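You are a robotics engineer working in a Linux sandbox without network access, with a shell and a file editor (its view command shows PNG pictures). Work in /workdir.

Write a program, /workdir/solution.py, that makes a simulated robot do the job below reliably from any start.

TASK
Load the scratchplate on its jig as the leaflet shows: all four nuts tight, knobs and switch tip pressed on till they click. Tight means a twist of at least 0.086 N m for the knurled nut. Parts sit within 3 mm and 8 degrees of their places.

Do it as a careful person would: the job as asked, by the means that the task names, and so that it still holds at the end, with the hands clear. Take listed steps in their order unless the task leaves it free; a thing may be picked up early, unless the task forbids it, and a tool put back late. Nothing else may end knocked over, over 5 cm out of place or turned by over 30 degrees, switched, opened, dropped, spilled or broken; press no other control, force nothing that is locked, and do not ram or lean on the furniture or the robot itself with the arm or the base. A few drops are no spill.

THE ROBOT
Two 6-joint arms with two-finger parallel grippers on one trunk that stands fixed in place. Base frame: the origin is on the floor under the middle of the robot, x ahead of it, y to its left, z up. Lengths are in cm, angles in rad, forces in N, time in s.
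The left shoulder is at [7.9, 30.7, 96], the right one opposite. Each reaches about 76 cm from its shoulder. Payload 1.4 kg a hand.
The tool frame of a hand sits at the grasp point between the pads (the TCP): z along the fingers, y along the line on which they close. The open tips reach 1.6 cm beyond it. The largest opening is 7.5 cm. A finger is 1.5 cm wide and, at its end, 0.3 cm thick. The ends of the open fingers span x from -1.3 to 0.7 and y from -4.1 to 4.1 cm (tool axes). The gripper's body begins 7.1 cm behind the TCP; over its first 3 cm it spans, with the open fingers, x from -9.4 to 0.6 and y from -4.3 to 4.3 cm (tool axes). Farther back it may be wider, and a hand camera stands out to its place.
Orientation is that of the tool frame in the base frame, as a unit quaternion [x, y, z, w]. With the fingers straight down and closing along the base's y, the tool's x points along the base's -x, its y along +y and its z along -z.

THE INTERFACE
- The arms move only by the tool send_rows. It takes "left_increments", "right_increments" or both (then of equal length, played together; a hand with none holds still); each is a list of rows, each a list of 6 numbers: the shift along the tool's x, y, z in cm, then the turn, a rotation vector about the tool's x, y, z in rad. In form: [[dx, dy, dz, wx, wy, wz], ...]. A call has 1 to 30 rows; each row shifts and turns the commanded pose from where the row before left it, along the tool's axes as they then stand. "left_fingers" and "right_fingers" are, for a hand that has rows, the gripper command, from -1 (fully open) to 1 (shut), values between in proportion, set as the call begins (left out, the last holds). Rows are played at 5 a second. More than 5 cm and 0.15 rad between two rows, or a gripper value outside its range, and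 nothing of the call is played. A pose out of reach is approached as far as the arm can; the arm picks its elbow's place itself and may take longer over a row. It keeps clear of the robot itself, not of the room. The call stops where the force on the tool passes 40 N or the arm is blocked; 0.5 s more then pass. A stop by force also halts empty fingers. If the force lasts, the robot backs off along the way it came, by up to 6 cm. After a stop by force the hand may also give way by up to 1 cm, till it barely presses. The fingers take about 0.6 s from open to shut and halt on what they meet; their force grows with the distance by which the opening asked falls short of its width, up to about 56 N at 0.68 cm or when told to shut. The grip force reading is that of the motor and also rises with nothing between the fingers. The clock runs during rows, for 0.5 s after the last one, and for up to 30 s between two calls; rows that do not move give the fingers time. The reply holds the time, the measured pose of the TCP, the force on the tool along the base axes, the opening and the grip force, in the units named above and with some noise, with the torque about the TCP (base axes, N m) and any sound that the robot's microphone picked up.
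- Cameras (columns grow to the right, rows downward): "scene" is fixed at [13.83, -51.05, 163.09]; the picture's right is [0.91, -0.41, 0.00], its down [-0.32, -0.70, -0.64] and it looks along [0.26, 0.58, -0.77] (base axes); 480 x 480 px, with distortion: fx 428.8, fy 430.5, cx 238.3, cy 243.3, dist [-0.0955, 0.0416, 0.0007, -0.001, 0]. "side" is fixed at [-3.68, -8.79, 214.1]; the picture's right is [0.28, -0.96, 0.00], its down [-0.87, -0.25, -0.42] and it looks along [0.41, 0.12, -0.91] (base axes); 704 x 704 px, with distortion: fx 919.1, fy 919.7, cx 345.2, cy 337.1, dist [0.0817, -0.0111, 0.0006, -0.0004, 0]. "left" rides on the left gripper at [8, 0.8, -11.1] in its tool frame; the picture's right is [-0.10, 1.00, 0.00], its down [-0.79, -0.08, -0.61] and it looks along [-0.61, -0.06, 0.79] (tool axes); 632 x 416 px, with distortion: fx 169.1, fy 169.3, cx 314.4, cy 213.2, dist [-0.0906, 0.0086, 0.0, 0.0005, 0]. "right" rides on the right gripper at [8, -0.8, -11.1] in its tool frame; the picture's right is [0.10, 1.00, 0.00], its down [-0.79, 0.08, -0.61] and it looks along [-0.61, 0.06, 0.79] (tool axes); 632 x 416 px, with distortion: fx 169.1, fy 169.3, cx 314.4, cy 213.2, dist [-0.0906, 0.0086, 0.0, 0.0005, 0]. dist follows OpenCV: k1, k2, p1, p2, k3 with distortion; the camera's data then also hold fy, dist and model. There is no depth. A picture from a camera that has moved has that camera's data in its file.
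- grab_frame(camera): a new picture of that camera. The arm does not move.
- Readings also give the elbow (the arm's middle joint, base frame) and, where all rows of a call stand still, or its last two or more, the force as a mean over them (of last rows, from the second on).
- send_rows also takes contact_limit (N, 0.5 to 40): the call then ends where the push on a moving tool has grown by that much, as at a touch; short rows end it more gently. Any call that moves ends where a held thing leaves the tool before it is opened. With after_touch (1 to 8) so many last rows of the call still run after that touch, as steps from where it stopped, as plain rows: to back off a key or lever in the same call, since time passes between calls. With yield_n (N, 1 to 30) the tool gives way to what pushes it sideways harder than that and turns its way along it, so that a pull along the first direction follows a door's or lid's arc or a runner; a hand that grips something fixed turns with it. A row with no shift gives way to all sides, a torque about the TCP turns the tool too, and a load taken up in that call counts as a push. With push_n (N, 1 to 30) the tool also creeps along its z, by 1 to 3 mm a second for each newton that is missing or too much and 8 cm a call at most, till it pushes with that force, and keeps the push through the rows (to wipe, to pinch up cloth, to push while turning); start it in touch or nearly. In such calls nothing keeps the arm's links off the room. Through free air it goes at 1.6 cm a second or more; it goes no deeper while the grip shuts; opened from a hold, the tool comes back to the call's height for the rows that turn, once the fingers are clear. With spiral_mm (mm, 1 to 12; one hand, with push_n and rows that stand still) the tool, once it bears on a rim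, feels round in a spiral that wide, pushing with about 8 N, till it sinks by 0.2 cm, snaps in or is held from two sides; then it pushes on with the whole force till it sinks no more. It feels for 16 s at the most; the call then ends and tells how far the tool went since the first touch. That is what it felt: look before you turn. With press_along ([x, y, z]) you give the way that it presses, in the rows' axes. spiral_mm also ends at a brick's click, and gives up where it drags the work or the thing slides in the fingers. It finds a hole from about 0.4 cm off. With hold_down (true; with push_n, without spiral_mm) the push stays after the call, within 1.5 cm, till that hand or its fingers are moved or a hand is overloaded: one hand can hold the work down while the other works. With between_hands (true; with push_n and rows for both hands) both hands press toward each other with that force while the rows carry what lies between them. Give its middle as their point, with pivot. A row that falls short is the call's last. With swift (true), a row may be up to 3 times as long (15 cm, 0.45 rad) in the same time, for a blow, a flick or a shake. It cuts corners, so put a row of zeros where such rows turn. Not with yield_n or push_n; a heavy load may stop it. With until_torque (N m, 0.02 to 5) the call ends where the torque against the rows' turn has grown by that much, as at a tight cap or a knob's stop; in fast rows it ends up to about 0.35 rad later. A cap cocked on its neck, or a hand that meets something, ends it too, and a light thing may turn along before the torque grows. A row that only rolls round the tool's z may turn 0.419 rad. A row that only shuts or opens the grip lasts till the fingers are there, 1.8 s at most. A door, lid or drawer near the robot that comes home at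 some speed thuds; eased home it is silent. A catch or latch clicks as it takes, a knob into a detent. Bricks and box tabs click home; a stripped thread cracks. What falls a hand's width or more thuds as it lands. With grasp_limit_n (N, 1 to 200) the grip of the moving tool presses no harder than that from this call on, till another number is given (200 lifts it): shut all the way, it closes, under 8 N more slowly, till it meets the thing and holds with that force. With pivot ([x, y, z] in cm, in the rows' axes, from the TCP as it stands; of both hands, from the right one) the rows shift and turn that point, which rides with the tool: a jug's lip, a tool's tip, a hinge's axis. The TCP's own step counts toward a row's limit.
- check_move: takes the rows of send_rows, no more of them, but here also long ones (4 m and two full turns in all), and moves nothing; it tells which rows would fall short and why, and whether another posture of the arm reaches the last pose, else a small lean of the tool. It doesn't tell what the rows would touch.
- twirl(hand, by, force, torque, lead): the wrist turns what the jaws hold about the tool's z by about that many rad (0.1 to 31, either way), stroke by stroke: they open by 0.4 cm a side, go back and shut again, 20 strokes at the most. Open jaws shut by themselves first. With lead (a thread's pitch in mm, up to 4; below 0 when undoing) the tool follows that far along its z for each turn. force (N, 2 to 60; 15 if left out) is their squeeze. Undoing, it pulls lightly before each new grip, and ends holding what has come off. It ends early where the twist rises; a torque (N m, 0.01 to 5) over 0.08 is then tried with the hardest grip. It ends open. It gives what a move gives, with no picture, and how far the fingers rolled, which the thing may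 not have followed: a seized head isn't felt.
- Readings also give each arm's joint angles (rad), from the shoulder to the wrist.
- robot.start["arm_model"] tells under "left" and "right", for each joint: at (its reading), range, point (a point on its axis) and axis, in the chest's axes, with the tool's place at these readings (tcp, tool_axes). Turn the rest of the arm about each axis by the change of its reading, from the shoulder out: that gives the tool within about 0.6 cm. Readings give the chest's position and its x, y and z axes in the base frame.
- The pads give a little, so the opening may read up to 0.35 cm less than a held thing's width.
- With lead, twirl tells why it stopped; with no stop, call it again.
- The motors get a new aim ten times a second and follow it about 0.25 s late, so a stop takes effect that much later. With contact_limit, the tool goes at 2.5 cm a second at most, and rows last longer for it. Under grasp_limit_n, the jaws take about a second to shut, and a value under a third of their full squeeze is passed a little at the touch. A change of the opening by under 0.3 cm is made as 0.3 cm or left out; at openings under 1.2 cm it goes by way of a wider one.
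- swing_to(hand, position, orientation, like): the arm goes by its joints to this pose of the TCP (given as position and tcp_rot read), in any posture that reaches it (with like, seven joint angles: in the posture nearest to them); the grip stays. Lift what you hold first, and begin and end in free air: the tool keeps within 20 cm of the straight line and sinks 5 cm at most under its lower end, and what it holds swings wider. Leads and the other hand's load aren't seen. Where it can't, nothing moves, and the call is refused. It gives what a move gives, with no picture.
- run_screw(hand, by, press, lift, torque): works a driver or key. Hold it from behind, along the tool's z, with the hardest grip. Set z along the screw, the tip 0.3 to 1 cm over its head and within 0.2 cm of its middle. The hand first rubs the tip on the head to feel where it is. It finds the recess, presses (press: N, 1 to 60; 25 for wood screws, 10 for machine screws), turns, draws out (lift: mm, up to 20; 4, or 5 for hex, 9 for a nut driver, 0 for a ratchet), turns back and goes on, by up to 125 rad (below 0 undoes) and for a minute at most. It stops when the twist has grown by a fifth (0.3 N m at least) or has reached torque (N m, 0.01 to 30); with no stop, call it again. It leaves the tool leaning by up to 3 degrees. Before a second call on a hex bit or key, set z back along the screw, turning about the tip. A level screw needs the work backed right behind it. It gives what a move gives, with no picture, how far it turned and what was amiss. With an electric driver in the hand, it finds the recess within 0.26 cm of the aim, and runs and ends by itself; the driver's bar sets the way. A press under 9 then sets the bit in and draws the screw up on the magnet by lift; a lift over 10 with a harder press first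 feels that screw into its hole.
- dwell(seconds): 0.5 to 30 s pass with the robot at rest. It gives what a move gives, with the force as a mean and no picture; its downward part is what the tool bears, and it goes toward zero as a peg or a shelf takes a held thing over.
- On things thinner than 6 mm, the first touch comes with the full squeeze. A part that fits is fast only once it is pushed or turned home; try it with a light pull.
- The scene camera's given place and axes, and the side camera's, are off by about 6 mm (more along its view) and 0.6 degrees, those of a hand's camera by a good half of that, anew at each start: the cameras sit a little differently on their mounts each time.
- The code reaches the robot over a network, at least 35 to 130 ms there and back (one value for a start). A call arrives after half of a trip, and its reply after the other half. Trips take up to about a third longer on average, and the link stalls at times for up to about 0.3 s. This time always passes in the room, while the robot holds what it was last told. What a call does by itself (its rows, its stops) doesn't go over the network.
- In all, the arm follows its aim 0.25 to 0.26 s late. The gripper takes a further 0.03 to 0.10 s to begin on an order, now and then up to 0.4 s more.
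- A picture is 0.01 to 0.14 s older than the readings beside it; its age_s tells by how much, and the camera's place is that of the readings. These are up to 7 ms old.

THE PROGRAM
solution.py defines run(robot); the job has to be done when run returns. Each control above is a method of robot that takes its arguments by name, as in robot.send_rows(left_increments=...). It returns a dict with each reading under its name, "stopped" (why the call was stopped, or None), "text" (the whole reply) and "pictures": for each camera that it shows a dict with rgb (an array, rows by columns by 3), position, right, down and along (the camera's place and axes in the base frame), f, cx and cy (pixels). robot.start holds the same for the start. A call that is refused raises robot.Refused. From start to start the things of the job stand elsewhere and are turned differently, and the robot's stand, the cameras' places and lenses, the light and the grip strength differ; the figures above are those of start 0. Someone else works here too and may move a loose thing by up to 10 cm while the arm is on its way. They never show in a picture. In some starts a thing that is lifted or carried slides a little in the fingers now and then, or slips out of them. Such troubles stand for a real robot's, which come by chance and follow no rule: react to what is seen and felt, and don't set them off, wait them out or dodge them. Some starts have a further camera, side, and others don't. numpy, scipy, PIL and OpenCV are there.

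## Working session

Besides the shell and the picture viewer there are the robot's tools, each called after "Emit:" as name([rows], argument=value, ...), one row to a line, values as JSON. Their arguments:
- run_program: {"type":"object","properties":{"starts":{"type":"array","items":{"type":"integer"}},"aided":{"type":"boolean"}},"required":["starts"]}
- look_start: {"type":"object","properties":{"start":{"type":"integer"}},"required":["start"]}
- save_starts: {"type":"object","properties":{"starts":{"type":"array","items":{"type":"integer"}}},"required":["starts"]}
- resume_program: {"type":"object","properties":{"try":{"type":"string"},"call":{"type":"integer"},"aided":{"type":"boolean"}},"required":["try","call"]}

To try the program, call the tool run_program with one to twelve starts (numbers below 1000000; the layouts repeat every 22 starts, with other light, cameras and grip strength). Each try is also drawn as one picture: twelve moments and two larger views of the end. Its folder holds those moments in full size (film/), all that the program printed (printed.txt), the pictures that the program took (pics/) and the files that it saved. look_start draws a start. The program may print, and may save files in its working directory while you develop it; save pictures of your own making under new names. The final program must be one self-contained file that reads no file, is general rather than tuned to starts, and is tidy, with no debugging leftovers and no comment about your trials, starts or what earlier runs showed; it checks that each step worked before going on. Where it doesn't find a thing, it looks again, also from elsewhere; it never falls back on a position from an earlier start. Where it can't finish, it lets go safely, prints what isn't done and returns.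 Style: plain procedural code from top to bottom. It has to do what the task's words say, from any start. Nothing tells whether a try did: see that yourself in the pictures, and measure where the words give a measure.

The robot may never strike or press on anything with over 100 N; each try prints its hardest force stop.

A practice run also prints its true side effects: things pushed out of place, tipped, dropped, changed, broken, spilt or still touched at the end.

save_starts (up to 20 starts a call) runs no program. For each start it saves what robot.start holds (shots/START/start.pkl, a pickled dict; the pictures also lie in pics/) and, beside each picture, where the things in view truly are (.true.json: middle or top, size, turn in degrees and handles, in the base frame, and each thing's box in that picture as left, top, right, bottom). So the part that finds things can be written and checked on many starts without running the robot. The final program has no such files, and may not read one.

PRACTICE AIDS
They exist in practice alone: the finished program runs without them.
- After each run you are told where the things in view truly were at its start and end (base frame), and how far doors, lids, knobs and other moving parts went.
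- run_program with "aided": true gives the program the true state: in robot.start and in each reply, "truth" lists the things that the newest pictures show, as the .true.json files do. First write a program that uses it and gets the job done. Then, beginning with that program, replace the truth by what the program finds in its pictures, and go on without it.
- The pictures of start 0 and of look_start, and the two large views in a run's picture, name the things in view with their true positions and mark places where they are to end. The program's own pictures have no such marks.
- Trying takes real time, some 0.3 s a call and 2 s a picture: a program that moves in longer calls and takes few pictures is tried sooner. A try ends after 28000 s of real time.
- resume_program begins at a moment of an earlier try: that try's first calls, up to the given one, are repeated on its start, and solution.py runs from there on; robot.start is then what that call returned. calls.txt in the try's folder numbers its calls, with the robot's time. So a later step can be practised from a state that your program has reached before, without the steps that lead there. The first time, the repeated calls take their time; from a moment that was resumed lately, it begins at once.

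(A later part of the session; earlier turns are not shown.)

```bash
cd /workdir; cat src/a_core.py src/d_plan.py
```

```text
"""Load a scratchplate on its jig with two soft arms and their hand cameras.

Lengths are in cm. Poses are 4 x 4 matrices. The bench frame has its origin on
the bench top under the middle of the jig, x toward the pickup slots, y to the
left, z up. Each arm calibrates itself against the jig from its own pictures.
"""
import cv2
import numpy as np
from scipy.spatial import ConvexHull
from scipy.spatial.transform import Rotation

rad = np.radians
SIDE = {"left": 1, "right": -1}
BENCH_HEIGHT = 74.0
JIG_TOP = 2.6
FULL_OPENING = 7.5
TIP_CORNER = np.array([0.6, 0.0, 1.6])
FOREARM = np.hypot(24.5, 6.0)
FOREARM_ANGLE = np.arctan2(6.0, 24.5)

state = {}


class Trouble(Exception):
    """A step did not work out."""


class Dropped(Trouble):
    """The held part has left the fingers."""


class Blocked(Trouble):
    """The arm could not go where it was to go."""


def note(*words):
    print(*words)


# ---------------------------------------------------------------- geometry

def turn(axis, angle):
    """Pose that turns about one axis; angle may be an array."""
    angle = np.asarray(angle, float)
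    pose = np.zeros(angle.shape + (4, 4))
    i, j = (axis + 1) % 3, (axis + 2) % 3
    pose[..., 3, 3] = pose[..., axis, axis] = 1
    pose[..., i, i] = pose[..., j, j] = np.cos(angle)
    pose[..., j, i] = np.sin(angle)
    pose[..., i, j] = -np.sin(angle)
    return pose


def shift(x, y=None, z=0.0):
    """Pose that shifts by three numbers, by a vector or by an array of vectors."""
    way = np.asarray(x, float) if y is None else np.stack(np.broadcast_arrays(x, y, z), -1)
    pose = np.zeros(way.shape[:-1] + (4, 4)) + np.eye(4)
    pose[..., :3, 3] = way
    return pose


def flat(x, y, yaw, z=0.0):
    return shift(x, y, z) @ turn(2, yaw)


def to_pose(six):
    pose = shift(six[:3])
    pose[:3, :3] = cv2.Rodrigues(np.array(six[3:6], float))[0]
    return pose


def to_six(pose):
    return np.concatenate([pose[..., :3, 3], Rotation.from_matrix(pose[..., :3, :3]).as_rotvec()], -1)


def inv(pose):
    return np.linalg.inv(pose)


def apply(pose, points):
    """Points moved by a pose, or one point moved by an array of poses."""
    if pose.ndim > 2:
        return pose[..., :3, :3] @ np.asarray(points, float) + pose[..., :3, 3]
    return np.asarray(points, float) @ pose[:3, :3].T + pose[:3, 3]


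def wrap(angle, period=2 * np.pi):
    return (angle + period / 2) % period - period / 2


def yaw_of(pose):
    return np.arctan2(pose[..., 1, 0], pose[..., 0, 0])


def norm(vector):
    return float(np.linalg.norm(vector))


def jacobian(function, x, step=1e-5):
    value = function(x)
    return value, np.stack([(function(x + step * e) - value) / step for e in np.eye(len(x))], -1)


DOWN = turn(1, np.pi).round()


def hand_pose(corner, heading, lean, bank=0.0):
    """Tool pose with the fingers' lower corner at a point, leaning out along a heading."""
    return shift(corner) @ turn(2, heading) @ turn(1, -lean) @ turn(0, bank) @ DOWN @ shift(-TIP_CORNER)


def hand_angles(pose):
    heading, pitch, bank = Rotation.from_matrix((pose @ DOWN)[:3, :3]).as_euler("ZYX")
    return np.array([heading, -pitch, bank])


def corner_of(pose):
    return apply(pose, TIP_CORNER)


# -------------------------------------------------------------- kinematics

LINKS = [(shift(0, 0, 0), 2, 0.0), (shift(2, 0, 0), 1, 0.0), (shift(0, 0, 26.4), 1, -np.pi / 2),
         (shift(24.5, 0, 6), 1, -np.pi / 2), (shift(0, 0, -7.4), 0, 0.0), (shift(0, 0, 0), 2, 0.0)]
WRIST = np.array([-4.4, 0, -16.63])
FLANGE = shift(WRIST) @ DOWN
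CAMERA_MOUNT = {"left": to_pose([8.054, 0.787, -11.067, -0.4963, -0.5480, 1.6015]),
                "right": to_pose([8.035, -0.799, -11.053, -0.5338, -0.4840, 1.4154])}

# Arm errors: base (6), joint offsets (6), sag of the pitch joints (3), tool (6).
ERROR_SPREAD = np.array([1.5, 1.5, 1.0, 0.006, 0.006, 0.02, 0.015, 0.015, 0.015, 0.035, 0.035, 0.035,
                         0.01, 0.01, 0.01, 0.1, 0.1, 0.1, 0.005, 0.005, 0.005])


def forward(hand, joints):
    pose = shift(6, 30 * SIDE[hand], 96)
    for i, (link, axis, zero) in enumerate(LINKS):
        pose = pose @ link @ turn(axis, joints[..., i] + zero)
    return pose @ FLANGE


def inverse(hand, pose):
    """Joint angles for read poses, and by how much the arm is too short for them."""
    x, y, z = np.moveaxis(apply(pose, WRIST) - [6, 30 * SIDE[hand], 96], -1, 0)
    azimuth = np.arctan2(y, x)
    local = turn(2, -azimuth) @ pose
    swing = np.arcsin(np.clip(local[..., 1, 2], -1, 1))
    pitch = np.arctan2(local[..., 0, 2], -local[..., 2, 2])
    roll = yaw_of(turn(0, -swing) @ turn(1, pitch) @ local @ DOWN)
    out, up = np.hypot(x, y) - 2 - 7.4 * np.sin(pitch), z + 7.4 * np.cos(pitch)
    span = np.hypot(out, up)
    bend = np.arccos(np.clip((span ** 2 - 26.4 ** 2 - FOREARM ** 2) / (2 * 26.4 * FOREARM), -1, 1))
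    shoulder = np.pi / 2 - np.arctan2(up, out) - np.arctan2(FOREARM * np.sin(bend), 26.4 + FOREARM * np.cos(bend))
    elbow = bend + FOREARM_ANGLE
    return np.stack([azimuth, shoulder, elbow, np.pi - shoulder - elbow - pitch, swing, roll], -1), span - 26.4 - FOREARM


def correction(hand, joints, errors):
    """What lies between the read tool pose and the true one, in the tool frame."""
    pitches = np.cumsum(joints[..., 1:4], -1)
    hand_load = np.sin(pitches[..., 2])
    forearm_load = np.sin(pitches[..., 1] - FOREARM_ANGLE) + 0.35 * hand_load
    bent = joints + errors[6:12]
    bent[..., 1:4] += errors[12:15] * np.stack(
        [np.sin(pitches[..., 0]) + 0.6 * forearm_load, forearm_load, hand_load], -1)
    return inv(forward(hand, joints)) @ forward(hand, bent) @ to_pose(errors[15:21])


def true_pose(hand, read):
    """Bench pose of the tool for a read pose."""
    arm = state[hand]
    base = inv(state["bench"] @ to_pose(arm["errors"][:6]))
    return base @ read @ correction(hand, inverse(hand, read)[0], arm["errors"]) @ arm["drift"]


def read_pose(hand, pose):
    """The pose that the arm has to read for the tool to be at a bench pose."""
    arm = state[hand]
    wanted = read = state["bench"] @ to_pose(arm["errors"][:6]) @ pose @ inv(arm["drift"])
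    for _ in range(3):
        read = wanted @ inv(correction(hand, inverse(hand, read)[0], arm["errors"]))
    return read


def slack(hand, read):
    """Room left to the nearest limit of the arm, in rad; below zero is out of reach."""
    joints, short = inverse(hand, read)
    _, shoulder, elbow, pitch, swing, roll = np.moveaxis(joints, -1, 0)
    return np.min([elbow - 0.52 - 0.05 * np.maximum(short, 0), 2.85 - elbow, shoulder + 0.7, 1.50 - abs(pitch),
                   1.45 - abs(swing), 2.03 - abs(roll)], 0)


def reach(hand, pose):
    return slack(hand, read_pose(hand, pose))


def calibrate(hand):
    """Fit the arm's errors to all camera poses that were measured against the jig."""
    arm = state[hand]
    sights = arm["sights"][:12] + arm["sights"][12:][-60:]
    reads, cameras, weights = (np.array(column) for column in zip(*sights))
    joints = np.array([inverse(hand, read)[0] for read in reads])
    seen = inv(cameras)

    def misses(errors):
        tool = inv(state["bench"] @ to_pose(errors[:6])) @ reads @ correction(hand, joints, errors)
        return np.einsum("nij,nj->ni", weights, to_six(seen @ tool @ arm["mount"]))

    for _ in range(3):
        miss, slope = jacobian(misses, arm["errors"])
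        trust = 1 / np.sqrt(1 + (miss ** 2).sum(1) / 20) if len(sights) > 3 else np.ones(len(sights))
        rows = (slope * trust[:, None, None]).reshape(-1, len(ERROR_SPREAD))
        arm["errors"] = arm["errors"] - np.linalg.solve(
            rows.T @ rows + np.diag(ERROR_SPREAD ** -2),
            rows.T @ (miss * trust[:, None]).ravel() + arm["errors"] / ERROR_SPREAD ** 2)


# ------------------------------------------------------------------ motion

SHAKE = np.array([0.004, 0.004, -0.007, 0.008, 0.009, 0.009])
LEAD_LIMIT = np.array([2.0, 2.0, 2.0, 0.08, 0.08, 0.08])
STIFFNESS = np.array([32000, 32000, 32000, 4000, 4000, 4000])  # of the joints, in N cm per rad


def reading(hand, name):
    return state["reply"][hand + "_" + name]


def measured(hand):
    pose = shift(reading(hand, "position"))
    pose[:3, :3] = Rotation.from_quat(reading(hand, "tcp_rot")).as_matrix()
    return pose


def where(hand):
    """Bench pose of the tool, by the readings."""
    return true_pose(hand, measured(hand))


def play(hand, reads, opening=None, **options):
    """Send the tool through a list of read poses; False if it was stopped."""
    arm = state[hand]
    if opening is not None:
        options[hand + "_fingers"] = float(np.clip(1 - 2 * opening / FULL_OPENING, -1, 1))
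    for first in range(0, len(reads), 30):
        rows = []
        for read in reads[first:first + 30]:
            rows.append(to_six(inv(arm["command"]) @ read).tolist())
            arm["command"] = read
        state["reply"] = state["robot"].send_rows(**{hand + "_increments": rows}, **options)
        state["heard"] += [line for line in state["reply"]["text"].split("\n") if "heard" in line]
        if state["reply"]["stopped"] or "out of reach" in state["reply"]["text"]:
            arm.update(command=measured(hand), aim=where(hand), doubt=9.0)
            if arm["held"] and "left the tool" in state["reply"]["text"]:
                raise Dropped(hand)
            return False
    return True


def between(start, end, step):
    """Tool poses from one to another, the fingertips going straight."""
    a, b = corner_of(start), corner_of(end)
    angles, change = hand_angles(start), wrap(hand_angles(end) - hand_angles(start))
    count = int(np.ceil(max(norm(b - a) / step, norm(change) / 0.12, 1)))
    shares = np.arange(1, count + 1)[:, None] / count
    return list(hand_pose(a + (b - a) * shares, *(angles + change * shares).T))


def fine_steps(hand, start, reads):
    """The same path with no row longer than the robot allows, and slower where the arm is nearly stretched."""
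    path = []
    for read in reads:
        six, elbows = to_six(inv(start) @ read), inverse(hand, np.array([start, read]))[0][:, 2]
        bending = abs(elbows[1] - elbows[0]) / np.interp(elbows.min(), (0.6, 1.3), (0.03, 0.15))
        count = int(np.ceil(max(norm(six[:3]) / 4.5, norm(six[3:]) / 0.145, bending, 1)))
        path += [start @ to_pose(six * k / count) for k in range(1, count)] + [read]
        start = read
    return path


def shaken(hand, read, count=6, size=0.8):
    """A dying shake of all joints, which frees them from their friction."""
    joints = inverse(hand, read)[0]
    rest = inv(forward(hand, joints)) @ read
    return [forward(hand, joints + SHAKE * share * (-1) ** k) @ rest
            for k, share in enumerate(np.linspace(size, 0.15, count))] + [read]


def commands(hand, poses):
    """What the arm has to be told for the tool to come to rest at bench poses."""
    arm = state[hand]
    reads = read_pose(hand, np.array(poses))
    if slack(hand, reads).min() < min(-0.12, slack(hand, arm["command"]) - 0.05):
        raise Blocked("a pose is out of reach")
    return shift(arm["lead"][:3]) @ reads @ to_pose([0, 0, 0, *arm["lead"][3:]])


def move(hand, *poses, step=3.0, wait=0, shake=0, rest=0, **options):
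    """Move through bench poses. step is the way per row; wait, shake and rest are rows before and after."""
    arm = state[hand]
    path, last = [], arm["aim"]
    for pose in poses:
        path += between(last, pose, step)
        last = pose
    reads = fine_steps(hand, arm["command"], commands(hand, path))
    way = norm(corner_of(last) - corner_of(arm["aim"])) + 10 * norm(wrap(hand_angles(last) - hand_angles(arm["aim"])))
    if shake:
        reads += shaken(hand, reads[-1], shake)
    arm.update(aim=last, hurried=not shake and rest < 3 and way > 1, doubt=arm["doubt"] + 0.03 + (way / 8) ** 2)
    return play(hand, [arm["command"]] * wait + reads + reads[-1:] * rest, **options)


def give(hand, read):
    """How the joints give way to one newton from below at the fingertips, and by how much these then rise."""
    levers = jacobian(lambda joints: corner_of(forward(hand, joints))[2], inverse(hand, read)[0])[1]
    return levers / STIFFNESS, levers @ (levers / STIFFNESS)


def glide(hand, poses, depths=0.0, shake=0.8):
    """Go through bench poses, one a row, with the joints kept loose.

    With a depth the tool is sent that far beyond the pose, in the way that makes the soft arm press straight down."""
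    arm = state[hand]
    reads = commands(hand, poses)
    joints, (bending, rise) = inverse(hand, reads)[0], give(hand, reads[-1])
    reads = reads @ inv(forward(hand, joints)) @ forward(hand, joints - np.outer(depths, bending) / rise)
    loose = [shaken(hand, read, 1, shake * (-1) ** k)[0] for k, read in enumerate(reads)]
    arm["aim"], arm["hurried"] = poses[-1], False
    return play(hand, fine_steps(hand, arm["command"], loose + shaken(hand, reads[-1], 3, 0.7 * shake)))


def lag(hand):
    """By how much the tool falls short of its aim: a shift in base axes and a turn in its own."""
    wanted, got = read_pose(hand, state[hand]["aim"]), measured(hand)
    return np.concatenate([wanted[:3, 3] - got[:3, 3], to_six(inv(got) @ wanted)[3:]])


def learn(hand, most=1.0):
    """Add the lag of a tool in free air to the lead of its commands. Each move ends with some scatter, so average."""
    arm = state[hand]
    gain = min(most, arm["doubt"] / (arm["doubt"] + 1))
    arm["lead"] = np.clip(arm["lead"] + gain * lag(hand), -LEAD_LIMIT, LEAD_LIMIT)
    arm["doubt"] = gain


def settle(hand, *poses, within=0.1, tries=3, **options):
    """Move through poses in free air, and try the last one again till the readings agree with it."""
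    for _ in range(tries):
        if not move(hand, *poses, shake=4, **options):
            return False
        miss = lag(hand)
        learn(hand)
        if norm(miss[:3] * [1, 1, 0.6]) < within and norm(miss[3:]) < within / 6:
            break
        poses, options = poses[-1:], {}
    return True


def fingers(hand, opening, force=200.0, rows=3):
    """Set the opening; at zero the fingers shut with the given force. Returns the opening read."""
    play(hand, [state[hand]["command"]] * rows, opening, grasp_limit_n=float(force))
    return reading(hand, "gripper_width")


def begin(robot):
    state.clear()
    state.update(robot=robot, reply=robot.start, heard=[], bench=shift(0, 0, BENCH_HEIGHT), parts=[], wall=np.inf,
                 ground=0.0)
    for hand in SIDE:
        state[hand] = dict(errors=np.zeros(len(ERROR_SPREAD)), drift=np.eye(4), command=measured(hand), lead=np.zeros(6),
                           doubt=9.0, mount=CAMERA_MOUNT[hand], sights=[], finger_edges=[], hurried=False, held=None,
                           parked=False, practised=False)
        state[hand]["aim"] = where(hand)


# ---------------------------------------------------------------- the room

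POSTS = [(6.8, 10.4), (7.0, -5.6), (-6.2, 10.4)]
POST_TOP = 3.6
MAP_CELL = 0.1
MAP_X, MAP_Y = np.arange(-45, 30, MAP_CELL), np.arange(-70, 40, MAP_CELL)
< truncated lines 382-472 >
...or point, radius in (((0, 0, 0), 3.8), ((4.5, 0, 0), 4.0), ((0, 0, 7.4), 4.5))]
    balls += [(apply(reads, (8, 0, -11.1)), 2.6)] + [(apply(reads, (x, y, -8.5)), 2.0) for x in (0, -8.5) for y in (-4, 4)]
    room, bench = slack(hand, reads), inv(state["bench"] @ to_pose(state[hand]["errors"][:6]))
    for middle, radius in balls:
        to_beam = np.linalg.norm(middle - np.clip(middle, *BEAM), axis=1) - radius - 1.0
        to_wall = state["wall"] - apply(bench, middle)[:, 1] - radius
        room = np.minimum(room, 0.15 * np.minimum(to_beam, to_wall + 0.5))
    return room


def raised(pose, by):
    return shift(0, 0, by) @ pose


def merit(hand, poses, opening, maps):
    """How good tool poses are to come down to; minus infinity where they are not possible."""
    scores = np.full(len(poses), -np.inf)
    room = arm_room(hand, poses)
    good = np.flatnonzero(room > 0.08)
    if len(good):
        room = np.minimum(room[good], arm_room(hand, raised(poses[good], 6)) + 0.05)
        margins = clearance(poses[good], opening, maps) * (room > 0.08)
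        scores[good] = np.array([-np.inf, -2.0, -0.7, 0.0])[margins] + 5 * (np.minimum(room, 0.4) - 0.4)
    return scores


# ------------------------------------------------------------------ travel

PARKING = {"left": (28, 30, 95), "right": (28, -38, 95)}


def outward(hand, point):
    """The heading from an arm's shoulder to a bench point."""
    way = np.asarray(point)[:2] - apply(inv(state["bench"]), [6, 30 * SIDE[hand], 96])[:2]
    return np.arctan2(way[1], way[0])


def easiest(hand, corner, heading=None):
    """The pose at a place that the arm takes most easily."""
    leans = np.arange(-0.5, 0.9, 0.1)
    poses = hand_pose(corner, outward(hand, corner) if heading is None else heading, leans)
    return poses[np.argmax(np.minimum(arm_room(hand, poses), 0.45) - 0.1 * abs(leans - 0.15))]


def held_probes(hand):
    part = state[hand]["held"]
    if part is None:
        return np.zeros((0, 3))
    return apply(part["grip"], np.vstack([edge_points(solid["outline"], height, 0.5)[:, 0] for solid in bodies(part["kind"])
                                          for height in (solid["bottom"], solid["top"])]))


def by_joints(hand, start, end):
    """Bench poses between two, with all joints turning evenly."""
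    first, last = inverse(hand, read_pose(hand, np.array([start, end])))[0]
    count = int(max(norm(corner_of(end) - corner_of(start)) / 2.6, norm(last - first) / 0.12)) + 2
    return list(true_pose(hand, forward(hand, np.linspace(first, last, count + 1)[1:-1])))


def crossings(hand, up, over):
    """Ways from one pose to another, as lists of poses between them, the plainest first."""
    yield []
    yield by_joints(hand, up, over)
    middle = (corner_of(up) + corner_of(over)) / 2
    for nearer, higher in ((0, 0), (0, 4), (8, 4), (16, 8)):
        via = easiest(hand, middle + apply(turn(2, outward(hand, middle)), (-nearer, 0, higher)))
        yield by_joints(hand, up, via) + [via] + by_joints(hand, via, over)


def travel(hand, goal, opening=None, settled=True):
    """Go straight up, across at a safe height and straight down to a pose."""
    arm = state[hand]
    start, maps, extra = arm["aim"], height_maps(arm["held"]), held_probes(hand)
    a, b = corner_of(start), corner_of(goal)
    width = max(reading(hand, "gripper_width"), opening or 0)
    floor = min(0.03, arm_room(hand, np.array([start, goal])).min() - 0.03)
    for below, margins in ((0.7, 3), (0.3, 1)):
        for height in (0, 4, 5.5, 7, 8.5, 10, 12, 15, 19):
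            up, over = raised(start, max(0, height - a[2])), raised(goal, max(0, height - b[2]))
            ends = np.array([up, over])
            if arm_room(hand, ends).min() < floor or clearance(raised(ends, -below), width, maps, extra).min() < margins:
                continue
            for via in crossings(hand, up, over):
                corners_on_way = [up] + via + [over]
                path = np.array(sum((between(p, q, 0.7) for p, q in zip(corners_on_way, corners_on_way[1:])), []))
                if arm_room(hand, path).min() > floor and clearance(raised(path, -below), width, maps, extra).min() >= margins:
                    poses = [up, up] * int(height > a[2]) + via + [over] + [over, goal] * int(height > b[2])
                    arm["parked"] = False
                    if settle(hand, *poses, within=0.15, opening=opening) if settled else move(hand, *poses, opening=opening):
                        return
                    raise Blocked("the arm was stopped on its way")
    raise Blocked("there is no free way")


def park(hand):
    """Put an arm up and out of the other one's way."""
    if not state[hand]["parked"]:
        goal = true_pose(hand, hand_pose(PARKING[hand], 0, 0))
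        halfway = (corner_of(state[hand]["aim"]) + corner_of(goal)) / 2
        if corner_of(state[hand]["aim"])[2] < 14:
            travel(hand, easiest(hand, [*halfway[:2], 15.0]), settled=False)
        move(hand, goal, step=4)
        state[hand]["parked"] = True


# ------------------------------------------------------------------- grips

PAD = np.array([(0.62, 0, 1.6), (-0.49, 0, 1.57), (-1.3, 0, 0.64), (-1.3, 0, -1.16), (0.64, 0, -1.16)])
ALONG, ACROSS, ANY_WAY = (0, np.pi), (-np.pi / 2, np.pi / 2), np.arange(24) * np.pi / 12

LEANS = (*np.arange(-0.6, 0.65, 0.1), 0.7, 0.75, 0.8, 0.85, 0.9, 1.0)
HANDY = (-18, -5)
OFF_MIDDLE = (0, -1.2, 1.2, -2.0, 2.0, -2.6, 2.6)

# Where each kind may be held: the place (x, y), the lowest point of the fingers, the height of the contact,
# the width, the headings, and how much worse it is than the best grip.
GRIPS = {
    "pickup": [(x, 0, 0.65, 1.55, 1.39, ALONG, 0.5 * abs(x)) for x in OFF_MIDDLE] + [(0, 0, 0.65, 1.55, 6.6, ACROSS, 1.5)],
    "cap": [(x, 0, 0.6, 1.3, 1.84, ALONG, 0.5 * abs(x)) for x in OFF_MIDDLE] + [(0, 0, 0.6, 1.3, 6.98, ACROSS, 2.0)],
    "switch": [(0, 0, 1.75, 2.25, 1.76, ALONG, 0), (0, 0, 1.75, 2.25, 1.53, ACROSS, 0), (0, 0, 2.62, 3.0, 0.87, ANY_WAY, 1.2)],
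    "jack": [(0, 0, 1.4, 1.9, 1.85, ALONG, 0), (0, 0, 1.4, 1.9, 2.35, ACROSS, 0), (0, 0, 2.28, 2.7, 0.91, ANY_WAY, 1.2)],
    "pot": [(0, 0, 0.55, 1.0, 2.38, np.add.outer(ALONG, (-0.4, -0.2, 0, 0.2, 0.4)).ravel(), 0),
            (0, 0, 1.42, 1.9, 0.86, ANY_WAY, 0.5)],
    "plate": [(0.4, 4.8, -0.3, 0.1, 3.68, (0,), 0.3), (0.4, -0.8, -0.3, 0.1, 3.68, (0,), 0)],
    "nut": [(0, 0, -0.2, 0.2, 1.52, ANY_WAY, 0), (0, 0, 0.04, 0.25, 1.52, ANY_WAY, 0.6)],
    "knob": [(0, 0, 0.35, 0.8, 1.9, ANY_WAY, 0)],
    "tip": [(0, 0, 0.5, 0.9, 0.84, ANY_WAY, 0)],
}


def pad_pose(lean, floor, contact):
    """Tool pose, heading along x, whose pads end at a floor and have their middle on the z axis at the contact."""
    pose = hand_pose((0, 0, 0), 0, lean)
    outline = apply(pose, PAD)
    pose, outline = raised(pose, floor - outline[:, 2].min()), outline + [0, 0, floor - outline[:, 2].min()]
    crossings = [p[0] + (q[0] - p[0]) * (contact - p[2]) / (q[2] - p[2])
                 for p, q in zip(outline, np.roll(outline, -1, 0)) if (p[2] - contact) * (q[2] - contact) < 0]
    lowest = outline[outline[:, 2] < floor + (contact - floor) / 3, 0].mean()
    return shift(-(0.7 * np.mean(crossings) + 0.3 * lowest), 0, 0) @ pose


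def grips(kind, tight):
    """Ways to hold a kind: tool poses in its frame, widths and merits. tight adds poorer ones for narrow places."""
    offsets = [(0, 0)] + [(-0.33, 0), (0.3, 0), (0, 0.35), (-0.33, 0.35)] * tight
    rows = [(flat(x, y, heading) @ shift(forth, 0, up) @ pad_pose(lean, floor, contact), width,
             -worse - 0.8 * abs(lean - 0.15) - 2 * (abs(forth) + up))
            for x, y, floor, contact, width, headings, worse in GRIPS[kind] for forth, up in offsets if up < contact - floor
            for lean in LEANS for heading in headings]
    return [np.array(column) for column in zip(*rows)]


def merits(hand, poses, openings, maps):
    scores = np.zeros(len(poses))
    for opening in np.unique(openings):
        scores[openings == opening] = merit(hand, poses[openings == opening], min(opening, FULL_OPENING), maps)
    return scores


def approaches(hand, kind, pose, ways, maps):
    """For each way to hold a part at a pose: the merit, the tool's pose and its opening when it comes down.

    A long part may also be met with the hand rolled to one side; it rights itself between the pads."""
    poses, widths, _ = ways
    options = [(0.0, poses, widths + 1.1), (-0.8, poses, widths + 0.6)]
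    options += [(np.where(widths < 3, -2.0, -np.inf), poses @ shift(0, aside, 0), widths + 1.2) for aside in (-0.48, 0.48)]
    for bank in (-0.4, -0.22, 0.22, 0.4) if kind in ("pickup", "cap") else ():
        rolled = shift(0, 0, 1.4 + 0.3 * abs(bank)) @ turn(0, bank) @ shift(0, 0, -1.4) @ poses
        options.append((np.where(widths < 3, -0.8 - 3 * abs(bank), -np.inf), rolled, widths + 1.2))
    scores = np.array([bonus + merits(hand, pose @ tools, openings, maps) for bonus, tools, openings in options])
    best = np.argmax(scores, 0), np.arange(len(poses))
    return scores[best], *(np.array([option[k] for option in options])[best] for k in (1, 2))


def twins(kind, pose):
    """The poses in which a kind looks the same."""
    return pose @ turn(2, np.arange(0, 2 * np.pi - 0.01, np.pi / 12 if kind in ROUND else PERIODS.get(kind, np.pi)))


def best_move(hand, start, targets, ways, maps):
    """The best way from some approaches to one of some targets; its merit is minus infinity if there is none."""
    scores, tools, openings = start
    usable = np.flatnonzero(np.isfinite(scores))
    best = dict(merit=-np.inf)
    for target in targets if len(usable) else ():
        total = (scores + ways[2])[usable] + merits(hand, target @ ways[0][usable], ways[1][usable] + 0.6, maps)
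        if total.max() > best["merit"]:
            k = usable[np.argmax(total)]
            best = dict(merit=total.max(), hand=hand, approach=tools[k], opening=min(openings[k], FULL_OPENING),
                        grip=ways[0][k], width=ways[1][k], target=target)
    return best


def free_spots(kind, maps, near):
    """Bare places on the bench where a kind can be set down, spread out and the nearest first."""
    size = max(np.linalg.norm(corners(solid)[:, :2], axis=1).max() for solid in bodies(kind))
    room = cv2.distanceTransform((state["bare"] & (maps[0] == 0)).astype(np.uint8), cv2.DIST_L2, 3) * MAP_CELL
    spots = np.stack(np.meshgrid(MAP_X[::5], MAP_Y[::5], indexing="ij"), -1)[room[::5, ::5] > size + 0.4]
    costs = np.linalg.norm(spots - near, axis=1) - 5 * np.minimum(room[cells(spots)] - size, 2.0)
    chosen = []
    for spot in spots[np.argsort(costs)]:
        if all(norm(spot - other) > 6 for other in chosen) and len(chosen) < 10:
            chosen.append(spot)
    return chosen


def stops(part, maps):
    """Groups of poses in which a part can be set down on its way, the likeliest group first."""
    kind = part["kind"]
    if kind == "plate":
        x, y = part["pose"][:2, 3]
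        ways = [(dx, dy) for dx in np.arange(0, -10, -1.0) for dy in (0, 1, 2)]
        return [[resting(kind, x + dx, y + dy, yaw) for yaw in (0, -0.15, -0.3)]
                for dx, dy in sorted(ways, key=lambda way: way[0] ** 2 + 5 * way[1] ** 2)]
    yaws = (0.0,) if kind in ROUND else np.arange(0, PERIODS.get(kind, np.pi) - 0.01, np.pi / 6)
    return [[flat(*spot, yaw) for yaw in yaws] for spot in free_spots(kind, maps, HANDY)]


def plan_move(part, target, tight=False):
    """The next move that brings a part to a target: straight there, or to a place where it can be taken anew."""
    kind, maps = part["kind"], height_maps(part)
    ways, targets = grips(kind, tight), twins(kind, target)
    starts = {hand: approaches(hand, kind, part["pose"], ways, maps) for hand in SIDE}
    plan = dict(best_move("left", starts["left"], targets, ways, maps), final=True)
    for group in stops(part, maps) if plan["merit"] < -2.5 else ():
        for stop in group:
            firsts = [best_move(hand, starts[hand], twins(kind, stop), ways, maps) for hand in SIDE]
            first = max(firsts, key=lambda option: option["merit"] - 0.3 * (option.get("hand") == "right"))
            if first["merit"] - 1.0 > plan["merit"]:
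                onward = max(best_move("left", approaches("left", kind, stop, ways, maps), targets, ways, maps)["merit"], -9)
                total = min(first["merit"], onward) + 0.3 * max(first["merit"], onward) - 1.0
                if total > plan["merit"]:
                    plan = dict(first, merit=total, final=False, onward=onward)
        if plan.get("onward", -9) > -1.6 and plan["merit"] > -8.0:
            break
    if plan["merit"] < -5 and not tight:
        return plan_move(part, target, True)
    if not np.isfinite(plan["merit"]):
        raise Trouble("no way was found to take the " + kind)
    return plan


def plan_righting(part):
    """The next move for a fallen part: nearly a quarter turn toward upright, or to a place where there is room for that."""
    kind, pose, maps = part["kind"], part["pose"], height_maps(part)
    body = corners(max(bodies(kind), key=lambda solid: ConvexHull(corners(solid)).volume))
    middle, top = apply(pose, body.mean(0)), pose[:3, 2] if pose[2, 2] > -0.8 else pose[:3, 1]
    lying = grounded(kind, turn(2, -np.arctan2(top[1], top[0])) @ shift(-middle) @ pose)
    standing = grounded(kind, turn(1, -1.3) @ lying, 0.05)
    contact, width = apply(lying, body.mean(0))[2], np.ptp(apply(lying, body)[:, 1])
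    rows = [(inv(lying) @ flat(x, 0, heading) @ pad_pose(lean, max(0.06, contact - 0.55), contact), width,
             -2 * x - 0.5 * abs(lean - 0.15) - 4 * max(0, -0.45 - lean))
            for x in (0, 0.2, 0.4) for heading in ALONG for lean in np.arange(-0.65, 0.9, 0.05)]
    ways, yaws = [np.array(column) for column in zip(*rows)], np.arange(12) * np.pi / 6

    def best(starts, targets):
        return max((best_move(hand, starts[hand], targets, ways, maps) for hand in SIDE),
                   key=lambda option: option["merit"] - 0.7 * (option.get("hand") == "right"))

    spots = free_spots(kind, maps, HANDY)[:6]
    starts = {hand: approaches(hand, None, pose, ways, maps) for hand in SIDE}
    plan = best(starts, [flat(*spot, yaw) @ standing for spot in spots for yaw in yaws])
    for spot in spots:
        for stop in flat(*spot, yaws) @ lying if plan["merit"] < -3.5 else ():
            first = best(starts, [stop])
            if first["merit"] - 1.5 > plan["merit"]:
                onward = best({hand: approaches(hand, None, stop, ways, maps) for hand in SIDE}, flat(*spot, yaws) @ standing)
                if min(first["merit"], onward["merit"]) - 1.5 > plan["merit"]:
                    plan = dict(first, merit=min(first["merit"], onward["merit"]) - 1.5)
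    if not np.isfinite(plan["merit"]):
        raise Trouble("no way was found to stand the %s up" % kind)
    return dict(plan, final=False)
```

```bash
cd /workdir; sed -n 1,102p src/d_plan.py
```

```text
# ---------------------------------------------------------------- the room

POSTS = [(6.8, 10.4), (7.0, -5.6), (-6.2, 10.4)]
POST_TOP = 3.6
MAP_CELL = 0.1
MAP_X, MAP_Y = np.arange(-45, 30, MAP_CELL), np.arange(-70, 40, MAP_CELL)
MARGINS = (0.1, 0.25, 0.5, 0.9)
BEAM = np.array([[-6, -39, 84], [16, 39, 89]])


def cells(points):
    return (np.clip((points[..., 0] - MAP_X[0]) / MAP_CELL + 0.5, 0, len(MAP_X) - 1).astype(int),
            np.clip((points[..., 1] - MAP_Y[0]) / MAP_CELL + 0.5, 0, len(MAP_Y) - 1).astype(int))


def round_kernel(radius):
    return cv2.getStructuringElement(cv2.MORPH_ELLIPSE, (2 * int(round(radius / MAP_CELL)) + 1,) * 2)


def paint(parts):
    """A map of the heights of the jig and of some parts."""
    blocks = [(JIG_TOP, JIG_OUTLINE)] + [(POST_TOP, disc(1.2, post)) for post in POSTS]
    for part in parts:
        for solid in bodies(part["kind"]):
            points = apply(part["pose"], corners(solid))
            blocks.append((points[:, 2].max(), points[:, :2]))
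    heights = np.zeros((len(MAP_X), len(MAP_Y)), np.float32)
    for height, outline in sorted(blocks, key=lambda block: block[0]):
        spots = np.round((outline - [MAP_X[0], MAP_Y[0]])[:, ::-1] / MAP_CELL * 16).astype(np.int32)
        cv2.fillConvexPoly(heights, cv2.convexHull(spots), float(height), shift=4)
    return heights


def support(point):
    """The height of the level top under a point."""
    return float(paint([part for part in state["parts"] if part["kind"] in ("plate", "strip")])[cells(np.asarray(point))])


def map_room(views):
    """Find the bare bench top, the wall at its side, and what else stands on it."""
    layers = [colour_layer([view], "green", 0.0, MAP_X[::4], MAP_Y[::4]) for view in views]
    green = cv2.resize(np.sort(layers, 0)[-2], (len(MAP_Y), len(MAP_X))) > 0.45
    near = (MAP_X > -22) & (MAP_X < 5)
    state["wall"] = MAP_Y[green[near].mean(0) > 0.4].max(initial=14.0) + 0.3
    front = MAP_X[green[:, (MAP_Y > -40) & (MAP_Y < 14)].mean(1) > 0.5].min(initial=-10.0)
    known = cv2.dilate(paint(state["parts"]), round_kernel(1.5)) + cv2.dilate(paint([]), round_kernel(4.0)) > 0
    other = (~green & ~known & (MAP_X > front + 1.5)[:, None] & (MAP_Y < state["wall"] - 1.5)).astype(np.uint8)
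    thin, bulky = (cv2.morphologyEx(other, cv2.MORPH_OPEN, round_kernel(radius)) for radius in (0.4, 1.5))
    state["stand"] = paint([part for part in state["parts"] if part["kind"] == "plate"]) > paint([])
    state["ground"] = np.minimum(2.5 * MAP_CELL * cv2.distanceTransform(bulky, cv2.DIST_L2, 3)
                                 + np.float32(0.7) * thin, 14)
    state["ground"][:, MAP_Y > state["wall"]] = 99
    loose = [part for part in state["parts"] if part["kind"] not in ("plate", "strip")]
    state["bare"] = green | (cv2.dilate(paint(loose) - paint([]), round_kernel(1.0)) > 0) & (state["ground"] == 0)


def height_maps(but=None):
    """Heights of everything but one part, widened by each of the margins."""
    heights = np.maximum(state["ground"], paint([part for part in state["parts"] if part is not but]))
    return [cv2.dilate(heights, round_kernel(margin)) for margin in MARGINS]


def finger_probes(levels, spacing):
    rows = []
    for z in levels:
        back, thick = (np.interp(-z, (-1.6, 1.16, 4.84, 7), values)
                       for values in ((-0.5, -2.9, -6.3, -7.5), (0.28, 0.76, 2.3, 2.6)))
        rows += [(0.63, 0, z), (0.63, thick / 2, z), (back, 0, z)]
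        rows += [(0.63 + share * (back - 0.63), thick + share * (0.28 - thick), z)
                 for share in np.linspace(0, 1, int((0.63 - back) / spacing) + 2)]
    return np.array(rows)


TIP_PROBES = finger_probes((1.6, 1.3, 1.0, 0.6, 0.2, -0.3, -0.8, -1.4), 0.3)
ROOT_PROBES = finger_probes(np.arange(-2.0, -7.0, -0.8), 0.9)
BODY_PROBES = np.array([(x, y, z) for x in np.linspace(0.7, -9.4, 7) for y in np.linspace(-4.6, 4.6, 7) for z in (-7, -10.2)]
                       + [(x, y, z) for x in (3, 5, 6.5, 8, 9.7) for y in (-2, 0, 2) for z in (-9.3, -11, -13)])


def clearance(poses, opening, maps, extra=np.zeros((0, 3))):
    """How many of the margins the hand, and extra points in its frame, keep at each pose."""
    def clear(points, layers, gap):
        spots = np.einsum("kij,nj->kni", poses[:, :3, :3], points) + poses[:, None, :3, 3]
        index = cells(spots)
        return sum((spots[..., 2] > layer[index] + gap).all(1).astype(int) for layer in layers)

    tips, roots = (np.vstack([on_finger(probes, side, opening) for side in (1, -1)]) for probes in (TIP_PROBES, ROOT_PROBES))
    return (clear(np.vstack([tips, extra]), maps[:3], 0.02) * clear(roots, maps[2:3], 0.2)
            * clear(BODY_PROBES, maps[3:], 0.5))


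def arm_room(hand, poses):
    """The arm's slack at bench poses; negative also where it would meet the wall or the robot."""
    reads = read_pose(hand, poses)
    azimuth, _, _, _, _, _ = np.moveaxis(joints := inverse(hand, reads)[0], -1, 0)
    link = shift(apply(reads, WRIST)) @ turn(2, azimuth) @ turn(1, joints[:, 1:4].sum(1) - np.pi)
    balls = [(apply(link, point), radius) for point, radius in (((0, 0, 0), 3.8), ((4.5, 0, 0), 4.0), ((0, 0, 7.4), 4.5))]
    balls += [(apply(reads, (8, 0, -11.1)), 2.6)] + [(apply(reads, (x, y, -8.5)), 2.0) for x in (0, -8.5) for y in (-4, 4)]
    room, bench = slack(hand, reads), inv(state["bench"] @ to_pose(state[hand]["errors"][:6]))
    for middle, radius in balls:
```

```bash
cd /workdir; cat src/e_hands.py
```

```text
# ------------------------------------------------------------------ survey

BENCH_REGION = (-27.5, 16, -52, 20)
LOOKOUTS = {"left": [(-8, 6), (-19, 9), (-19, -6), (-19, -22), (-19, -38), (-6, -32), (-4, -14)],
            "right": [(-14, -20), (-6, -22), (-6, -38), (-20, -40), (-20, -26)]}


def lookout(hand, spot, height=13.0):
    """A pose within reach that has the hand's camera as nearly as may be over a spot."""
    heading = outward(hand, spot)
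    back, lean = (grid.ravel() for grid in np.meshgrid(np.arange(0, 40, 2.0), (-0.3, -0.15, 0, 0.15, 0.3), indexing="ij"))
    poses = hand_pose((0, 0, height), heading, lean)
    way = np.array(spot) - np.outer(back, [np.cos(heading), np.sin(heading)]) - apply(poses, (8, 0, -11))[:, :2]
    poses = shift(*way.T) @ poses
    return poses[np.argmax(arm_room(hand, poses) > 0.1)]


def vantage(hand, point, bearing):
    """A free pose from which the hand's camera sees a point closely and slantwise from a bearing, or None."""
    heading, lean, slant, distance = (grid.ravel() for grid in np.meshgrid(
        np.arange(24) * np.pi / 12, np.arange(-0.3, 1.0, 0.15), (0.6, 0.75, 0.9), (13.0, 15.0, 17.0, 20.0, 23.0), indexing="ij"))
    way = np.stack([np.cos(bearing) * np.cos(slant), np.sin(bearing) * np.cos(slant), np.sin(slant)], -1)
    cameras = hand_pose((0, 0, 0), heading, lean) @ state[hand]["mount"]
    cameras[:, :3, 3] = point + way * distance[:, None]
    poses, (right, down, along) = cameras @ inv(state[hand]["mount"]), apply(inv(cameras), point).T
    framed = (abs(right) < 1.45 * along) & (down > -0.95 * along) & (down < 0.25 * abs(right) - 0.12 * along)
    maps = height_maps()
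    scores = merit(hand, raised(poses, -0.7), FULL_OPENING, maps) - 0.25 * distance - 2 * slant
    scores[~framed | (clearance(raised(poses, -0.8), FULL_OPENING, maps) < 3)] = -np.inf
    return poses[np.argmax(scores)] if np.isfinite(scores.max()) else None


def take_turn(hand):
    """Get the other arm out of the way. The right one is calibrated when it is first needed."""
    park("right" if hand == "left" else "left")
    if hand == "right" and not state[hand]["practised"]:
        state[hand]["practised"] = True
        look_round(hand, LOOKOUTS[hand][:2])
        practise(hand)


def look_round(hand, spots, height=13.0):
    """Views from over some spots."""
    take_turn(hand)
    views = []
    for spot in spots:
        travel(hand, lookout(hand, spot, height), FULL_OPENING, settled=False)
        views.append(look(hand))
    return views


def practise(hand):
    """Views of the jig in varied postures, which teach the arm its errors."""
    views = []
    for corner, heading, opening in (((-2, -4, 8), -0.5, 5.0), ((2, 4, 8), 0.4, 3.5), ((-12, -8, 9), 0.7, 7.5),
                                     ((-14, 2, 9), -0.9, 6.0), ((-16, -14, 9), 1.3, 7.5)):
        pose = easiest(hand, corner, heading)
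        if arm_room(hand, pose[None])[0] > 0.1:
            travel(hand, pose, opening, settled=False)
            views.append(look(hand))
    return views


def of_kind(kind, placed=None):
    return [part for part in state["parts"] if part["kind"] == kind and placed in (None, part["placed"])]


def add_missing(views, least, region=BENCH_REGION):
    """Add the parts that the views show and that are not known yet; True if none is missing then."""
    for kind, count in COUNTS.items():
        missing = count - len(of_kind(kind))
        if missing:
            state["parts"] += [part for score, part in identify(views, kind, state["parts"], region)[:missing] if score > least]
    return all(len(of_kind(kind)) == count for kind, count in COUNTS.items())


def survey():
    """Find the jig, calibrate the left arm on it, and find the parts and the room round them."""
    park("right")
    find_jig()
    look("left")
    views = look_round("left", LOOKOUTS["left"]) + practise("left")
    if not add_missing(views, 1.25):
        views += look_round("left", [(2, 10), (4, -16), (-14, 14)], 10.0) + look_round("right", LOOKOUTS["right"])
        add_missing(views, 0.9)
    map_room(views)


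def seek(part):
    """Look for a part that is not where it was thought to be: near there first, then all over the bench."""
    state["parts"] = [one for one in state["parts"] if one is not part]
    x, y = part["pose"][:2, 3]
    views = []
    for hand, spots, least in (("left", [(x - 6, min(y, 9)), (x - 12, y - 8)], 1.4), ("left", LOOKOUTS["left"], 1.2),
                               ("right", LOOKOUTS["right"], 1.0)):
        views += look_round(hand, spots)
        for score, found in identify(views, part["kind"], state["parts"], BENCH_REGION)[:1]:
            if score > least:
                part.update(found, views=[])
                state["parts"].append(part)
                return
    raise Trouble("the %s was not found" % part["kind"])


def inspect_tip(tip):
    """Find from two sides how the switch tip lies or stands, and which of its ends is the open one."""
    for _ in range(4):
        middle, axis = apply(tip["pose"], (0, 0, 0.78)), tip["pose"][:3, 2]
        along = np.arctan2(axis[1], axis[0]) if abs(axis[2]) < 0.8 else outward("left", middle) + 0.75 * np.pi
        views, ends = [], []
        for hand, quarters in (("left", (0, 2)), ("right", (0, 2)), ("left", (1, 3)), ("right", (1, 3))):
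            for quarter in quarters if hand == "left" or not ends or quarters[0] else ():
                pose = vantage(hand, middle, along + quarter * np.pi / 2) if len(views) < 2 else None
                if pose is not None and quarter not in ends:
                    take_turn(hand)
                    travel(hand, pose, FULL_OPENING, settled=False)
                    views.append(look(hand))
                    ends.append(quarter)
        tip["pose"], miss = fit_tip(views, tip["pose"]) if len(views) > 1 else (tip["pose"], np.inf)
        axis = tip["pose"][:3, 2]
        rays = [view["pose"][:3, 3] - middle for view in views]
        end_on = [end_darkness(view, tip["pose"]) for view, ray in zip(views, rays) if abs(ray @ axis) > 0.48 * norm(ray)]
        note("tip", ends, miss, apply(tip["pose"], (0, 0, 0.78)), axis, end_on)
        if miss < 0.3 and end_on:
            if sum(end * (darkness - 0.7 + 0.4 * abs(axis[2])) for darkness, end in end_on) > 0:
                tip["pose"] = tip["pose"] @ shift(0, 0, 1.56) @ turn(0, np.pi)
            tip["views"] = views
            return
        if miss > 0.6:
            seek(tip)
    raise Trouble("the switch tip could not be made out")


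# ---------------------------------------------------------- pick and place

SQUEEZE = {"cap": 20, "pickup": 30, "plate": 40, "nut": 30, "switch": 30}


def height_of(part):
    return points_of(part["kind"], part["pose"])[:, 2].max()


def surroundings(part):
    """The solids that may hide a part."""
    near = [one for one in state["parts"] if norm(one["pose"][:2, 3] - part["pose"][:2, 3]) < 16]
    return solids(near, part) + [JIG_BODY["planes"]]


def level_frame(tool, point):
    """Level axes at a point, with y along the line on which the fingers close."""
    return flat(point[0], point[1], np.arctan2(tool[1, 1], tool[0, 1]) - np.pi / 2, point[2])


def refit_held(hand, view, spread, pose=None):
    """Refine where the held part sits in the hand; returns how well its edges fit."""
    part = state[hand]["held"]
    pose = part["pose"] if pose is None else pose
    frame = level_frame(view["tool"], apply(view["tool"], (0, 0, 1)))
    part["pose"], fit = fit_pose([view], SHAPES[part["kind"]], pose, np.array(spread), surroundings(part), frame)
    part["grip"] = inv(view["tool"]) @ part["pose"]
    return fit


def find_again(part, view):
    """Correct a loose part's pose by a close view; False if the part has to be planned for anew."""
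    kind, before = part["kind"], part["pose"]
    if kind == "tip":
        part["pose"], miss = fit_tip(part["views"] + [view] * 3, before)
        note("  tip", miss, to_six(inv(before) @ part["pose"]))
        if miss > 0.35 or part["pose"][:3, 2] @ before[:3, 2] < 0.9:
            part.update(pose=before, views=[])
        return bool(part["views"])
    found, edges, colours = pin_down([view], kind, before, 0.7, surroundings(part))
    note("  fit", edges, colours, to_six(inv(before) @ found), view["agree"])
    if edges + colours < 0.6:
        seek(part)
        return False
    part["pose"] = found
    return norm(found[:3, 3] - before[:3, 3]) < 0.5


def pick(part, plan):
    """Take a part as planned. False if it stood elsewhere or was missed; its pose is then found anew."""
    hand, kind = plan["hand"], part["kind"]
    take_turn(hand)
    tool = part["pose"] @ plan["approach"]
    above = height_of(part) + 0.9 - corner_of(tool)[2]
    travel(hand, raised(tool, above), plan["opening"])
    note("pick", kind, hand, hand_angles(tool))
    if not find_again(part, look(hand)):
        return False
    found = part["pose"]
    tool = found @ plan["approach"]
    move(hand, raised(tool, above - 0.3), tool, step=0.7, shake=6)
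    blocked = lag(hand)[2] < -0.3
    width = 0.0 if blocked else fingers(hand, 0, SQUEEZE.get(kind, 45))
    note("  lag", lag(hand), "width", width, plan["width"], reading(hand, "finger_force"), tr(part))
    crosswise = kind == "switch" and upright(part) and min(width, plan["width"]) > 1.35 and (width > 1.59) != (plan["width"] > 1.6)
    if crosswise or not -0.45 < width - plan["width"] < 0.2:
        fingers(hand, plan["opening"])
        move(hand, raised(tool, above))
        part.update(pose=found @ turn(2, crosswise * np.pi / 2), views=[], misses=part.get("misses", 0) + 1)
        if part["misses"] % 2 == 0 and not crosswise:
            seek(part)
        return False
    state[hand]["held"] = part
    if kind == "nut" and 1.0 < found[2, 3] < 2.0:
        state["parts"].append(dict(kind="peg", pose=shift(*found[:2, 3]), placed=True))
    part.update(grip=inv(where(hand)) @ found, planned=inv(plan["grip"]), width=width, placed=False, views=[], home=found)
    view = look(hand, steady=False)
    guess = view["tool"] @ inv(plan["grip"])
    if np.allclose(plan["grip"][:3, :3], plan["approach"][:3, :3]):
        guess = raised(guess, found[2, 3] - guess[2, 3])
        guess[:3, :3] = found[:3, :3]
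        along = level_frame(view["tool"], found[:3, 3])[:3, 0]
        guess[:3, 3] += along * ((found[:3, 3] - guess[:3, 3]) @ along)
    part["grip"] = inv(view["tool"]) @ guess
    if kind != "tip":
        fit = refit_held(hand, view, (0.15, 0.04, 0.03, 0.005, 0.01, 0.04 * (kind not in ROUND)), guess)
        note("  held", fit, to_six(part["grip"] @ plan["grip"]), view["agree"])
    return True


def slid(hand, view):
    """Whether the held part has slid in the fingers. If so, its new place in them is found."""
    part = state[hand]["held"]
    if reading(hand, "gripper_width") < min(part["width"] - 0.4, 0.3):
        raise Dropped(hand)
    shape, others, frame = SHAPES[part["kind"]], surroundings(part), level_frame(view["tool"], apply(view["tool"], (0, 0, 1)))
    if part["kind"] == "plate":
        before, (part["pose"], fit) = part["pose"], fit_plate([view], part["pose"], frame)
        part["grip"] = inv(view["tool"]) @ part["pose"]
        note("  plate slid?", fit, to_six(inv(before) @ part["pose"]), tr(part))
        return fit < 0.4 or norm(to_six(inv(before) @ part["pose"]) * [1, 1, 1, 5, 5, 5]) > 0.9
    x, z = (grid.ravel() for grid in np.meshgrid(np.linspace(-0.3, 0.3, 9), np.linspace(-0.3, 0.3, 9)))

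    def search(forth, up, pitch, size):
        ways = shift(forth + size * x, 0, up + size * z) @ turn(1, pitch)
        return search_pose([view], shape, frame @ ways @ inv(frame) @ part["pose"], others)

    before = search(0, 0, 0, 0.25)[1]
    found, after = max((search(forth, up, pitch, 1) for forth in (-1.2, -0.6, 0, 0.6, 1.2) for up in (-1.2, -0.6, 0, 0.6)
                        for pitch in (-0.3, -0.15, 0, 0.15, 0.3)), key=lambda fit: fit[1])
    note("  slid?", before, after, to_six(inv(frame) @ found @ inv(part["pose"]) @ frame), part["pose"][:3, 3], tr(part))
    if after < before + 0.12:
        return False
    refit_held(hand, view, (0.2, 0.03, 0.2, 0.005, 0.08, 0.01), found)
    return True


def misfit(part, target):
    """How far a part is from a target sideways, and how far it is turned."""
    off = to_six(inv(target) @ part["pose"])
    return norm(off[:2]), abs(off[5]) * (part["kind"] not in ROUND)


def align(hand, target, within=0.07):
    """Bring the held part to a pose in free air, by the picture."""
    part = state[hand]["held"]
    for _ in range(3):
        settle(hand, target @ inv(part["grip"]), within=0.06, tries=2)
        view = look(hand)
        note("  align", to_six(inv(target) @ part["pose"]), view["agree"])
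        aside, turned = misfit(part, target)
        if aside < within and turned < 0.01:
            break
    return view


def descend(hand, pose, wiggle=0.04):
    """Go slowly down to a pose, circling a little on the way."""
    start = state[hand]["aim"]
    way = to_six(inv(start) @ pose)
    count = 3 + int(6 * norm(way[:3]))
    path = [shift(wiggle * np.cos(k), wiggle * np.sin(k)) @ start @ to_pose(way * k / count) for k in range(1, count)]
    return glide(hand, path + [pose])


def rub(hand, pose, pivot, goal, sizes, twist):
    """Press lightly and circle round a tool pose, following what gives way, till the fingers are down at a height."""
    angles = np.arange(1, 11) * np.pi / 5
    for k, size in enumerate(sizes):
        circle = flat(pivot[0] + size * np.cos(angles), pivot[1] + size * np.sin(angles), twist * np.sin(angles + 2.4 * k))
        glide(hand, circle @ shift(-pivot[0], -pivot[1]) @ pose, 0.35)
        height = corner_of(where(hand))[2]
        note("    rub", size, height - goal, lag(hand)[:3])
        if height < goal:
            return True
        pose = raised(pose, height - corner_of(pose)[2])
    return False


def let_go(hand, gap=0.3):
    """Take the pressure off, open a little and go up clear of the part."""
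    part = state[hand]["held"]
    move(hand, where(hand), shake=4)
    fingers(hand, part["width"] + 0.2 + 2 * gap)
    state[hand]["held"] = None
    here = state[hand]["aim"]
    move(hand, raised(here, height_of(part) + 0.9 - corner_of(here)[2]), step=0.8, rest=1)


def set_down(hand, pose):
    """Let the held part down at a pose on the bench."""
    part = state[hand]["held"]
    kind = part["kind"]
    travel(hand, raised(pose, 0.6) @ inv(part["grip"]))
    if slid(hand, look(hand)):
        descend(hand, raised(state[hand]["aim"], points_of(kind, pose)[:, 2].min() - points_of(kind, part["pose"])[:, 2].min() - 0.15))
    else:
        descend(hand, raised(pose, -0.1) @ inv(part["grip"]))
    carry(hand, where(hand))
    let_go(hand)
    middle = points_of(kind, part["pose"]).mean(0)
    if pose[2, 2] > 0.8:
        pose = flat(0, 0, yaw_of(pose), 1.2 * (kind == "plate"))
    part["pose"] = shift(*(middle - points_of(kind, pose).mean(0))[:2]) @ pose


def put_aside(hand):
    """Put the held part down to take it anew: the plate on its stand, the others on a bare place."""
    part = state[hand]["held"]
    kind, maps = part["kind"], height_maps(part)
    level = grounded(kind, shift(*-part["home"][:2, 3]) @ part["home"])
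    poses = np.array([part["home"]] if kind == "plate" else [flat(*spot, yaw) @ level for yaw in np.arange(12) * np.pi / 6
                                                             for spot in free_spots(kind, maps, HANDY)])
    tools = poses @ inv(part["planned"])
    angles = np.array([hand_angles(tool)[0] - outward(hand, tool[:3, 3]) for tool in tools])
    scores = merit(hand, tools, part["width"] + 0.8, maps) - 0.04 * np.linalg.norm(poses[:, :2, 3] - HANDY, axis=1)
    set_down(hand, poses[np.argmax(scores - 0.3 * abs(wrap(angles)))])


def back_off():
    """After an arm was blocked, lift it a little."""
    for hand in SIDE:
        if not state[hand]["parked"]:
            play(hand, [shift(0, 0, up) @ state[hand]["command"] for up in (1.0, 2.0, 3.0, 3.0)])
            state[hand]["aim"] = where(hand)


def bring(part, target, put):
    """Take a part to its place, where put(hand, target) fits it, and cope with what goes wrong on the way."""
    for _ in range(16):
        try:
            for hand in SIDE:
                if state[hand]["held"]:
                    put_aside(hand)
            if not any(one is part for one in state["parts"]):
                seek(part)
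            if part["kind"] == "tip" and not part["views"]:
                inspect_tip(part)
            plan = plan_move(part, target) if upright(part) else plan_righting(part)
            note("plan", part["kind"], plan["hand"], plan["final"], plan["merit"])
            if not pick(part, plan):
                continue
            if not plan["final"]:
                set_down(plan["hand"], plan["target"])
            elif put(plan["hand"], plan["target"]):
                part["placed"] = True
                return
        except Dropped as dropped:
            hand = dropped.args[0]
            carry(hand, where(hand))
            note("DROPPED", part["kind"], part["pose"][:3, 3], tr(part))
            state[hand]["held"] = None
            state["parts"] = [one for one in state["parts"] if one is not part]
        except Blocked as blocked:
            note("BLOCKED", blocked)
            back_off()
    raise Trouble("the %s could not be put in its place" % part["kind"])
```

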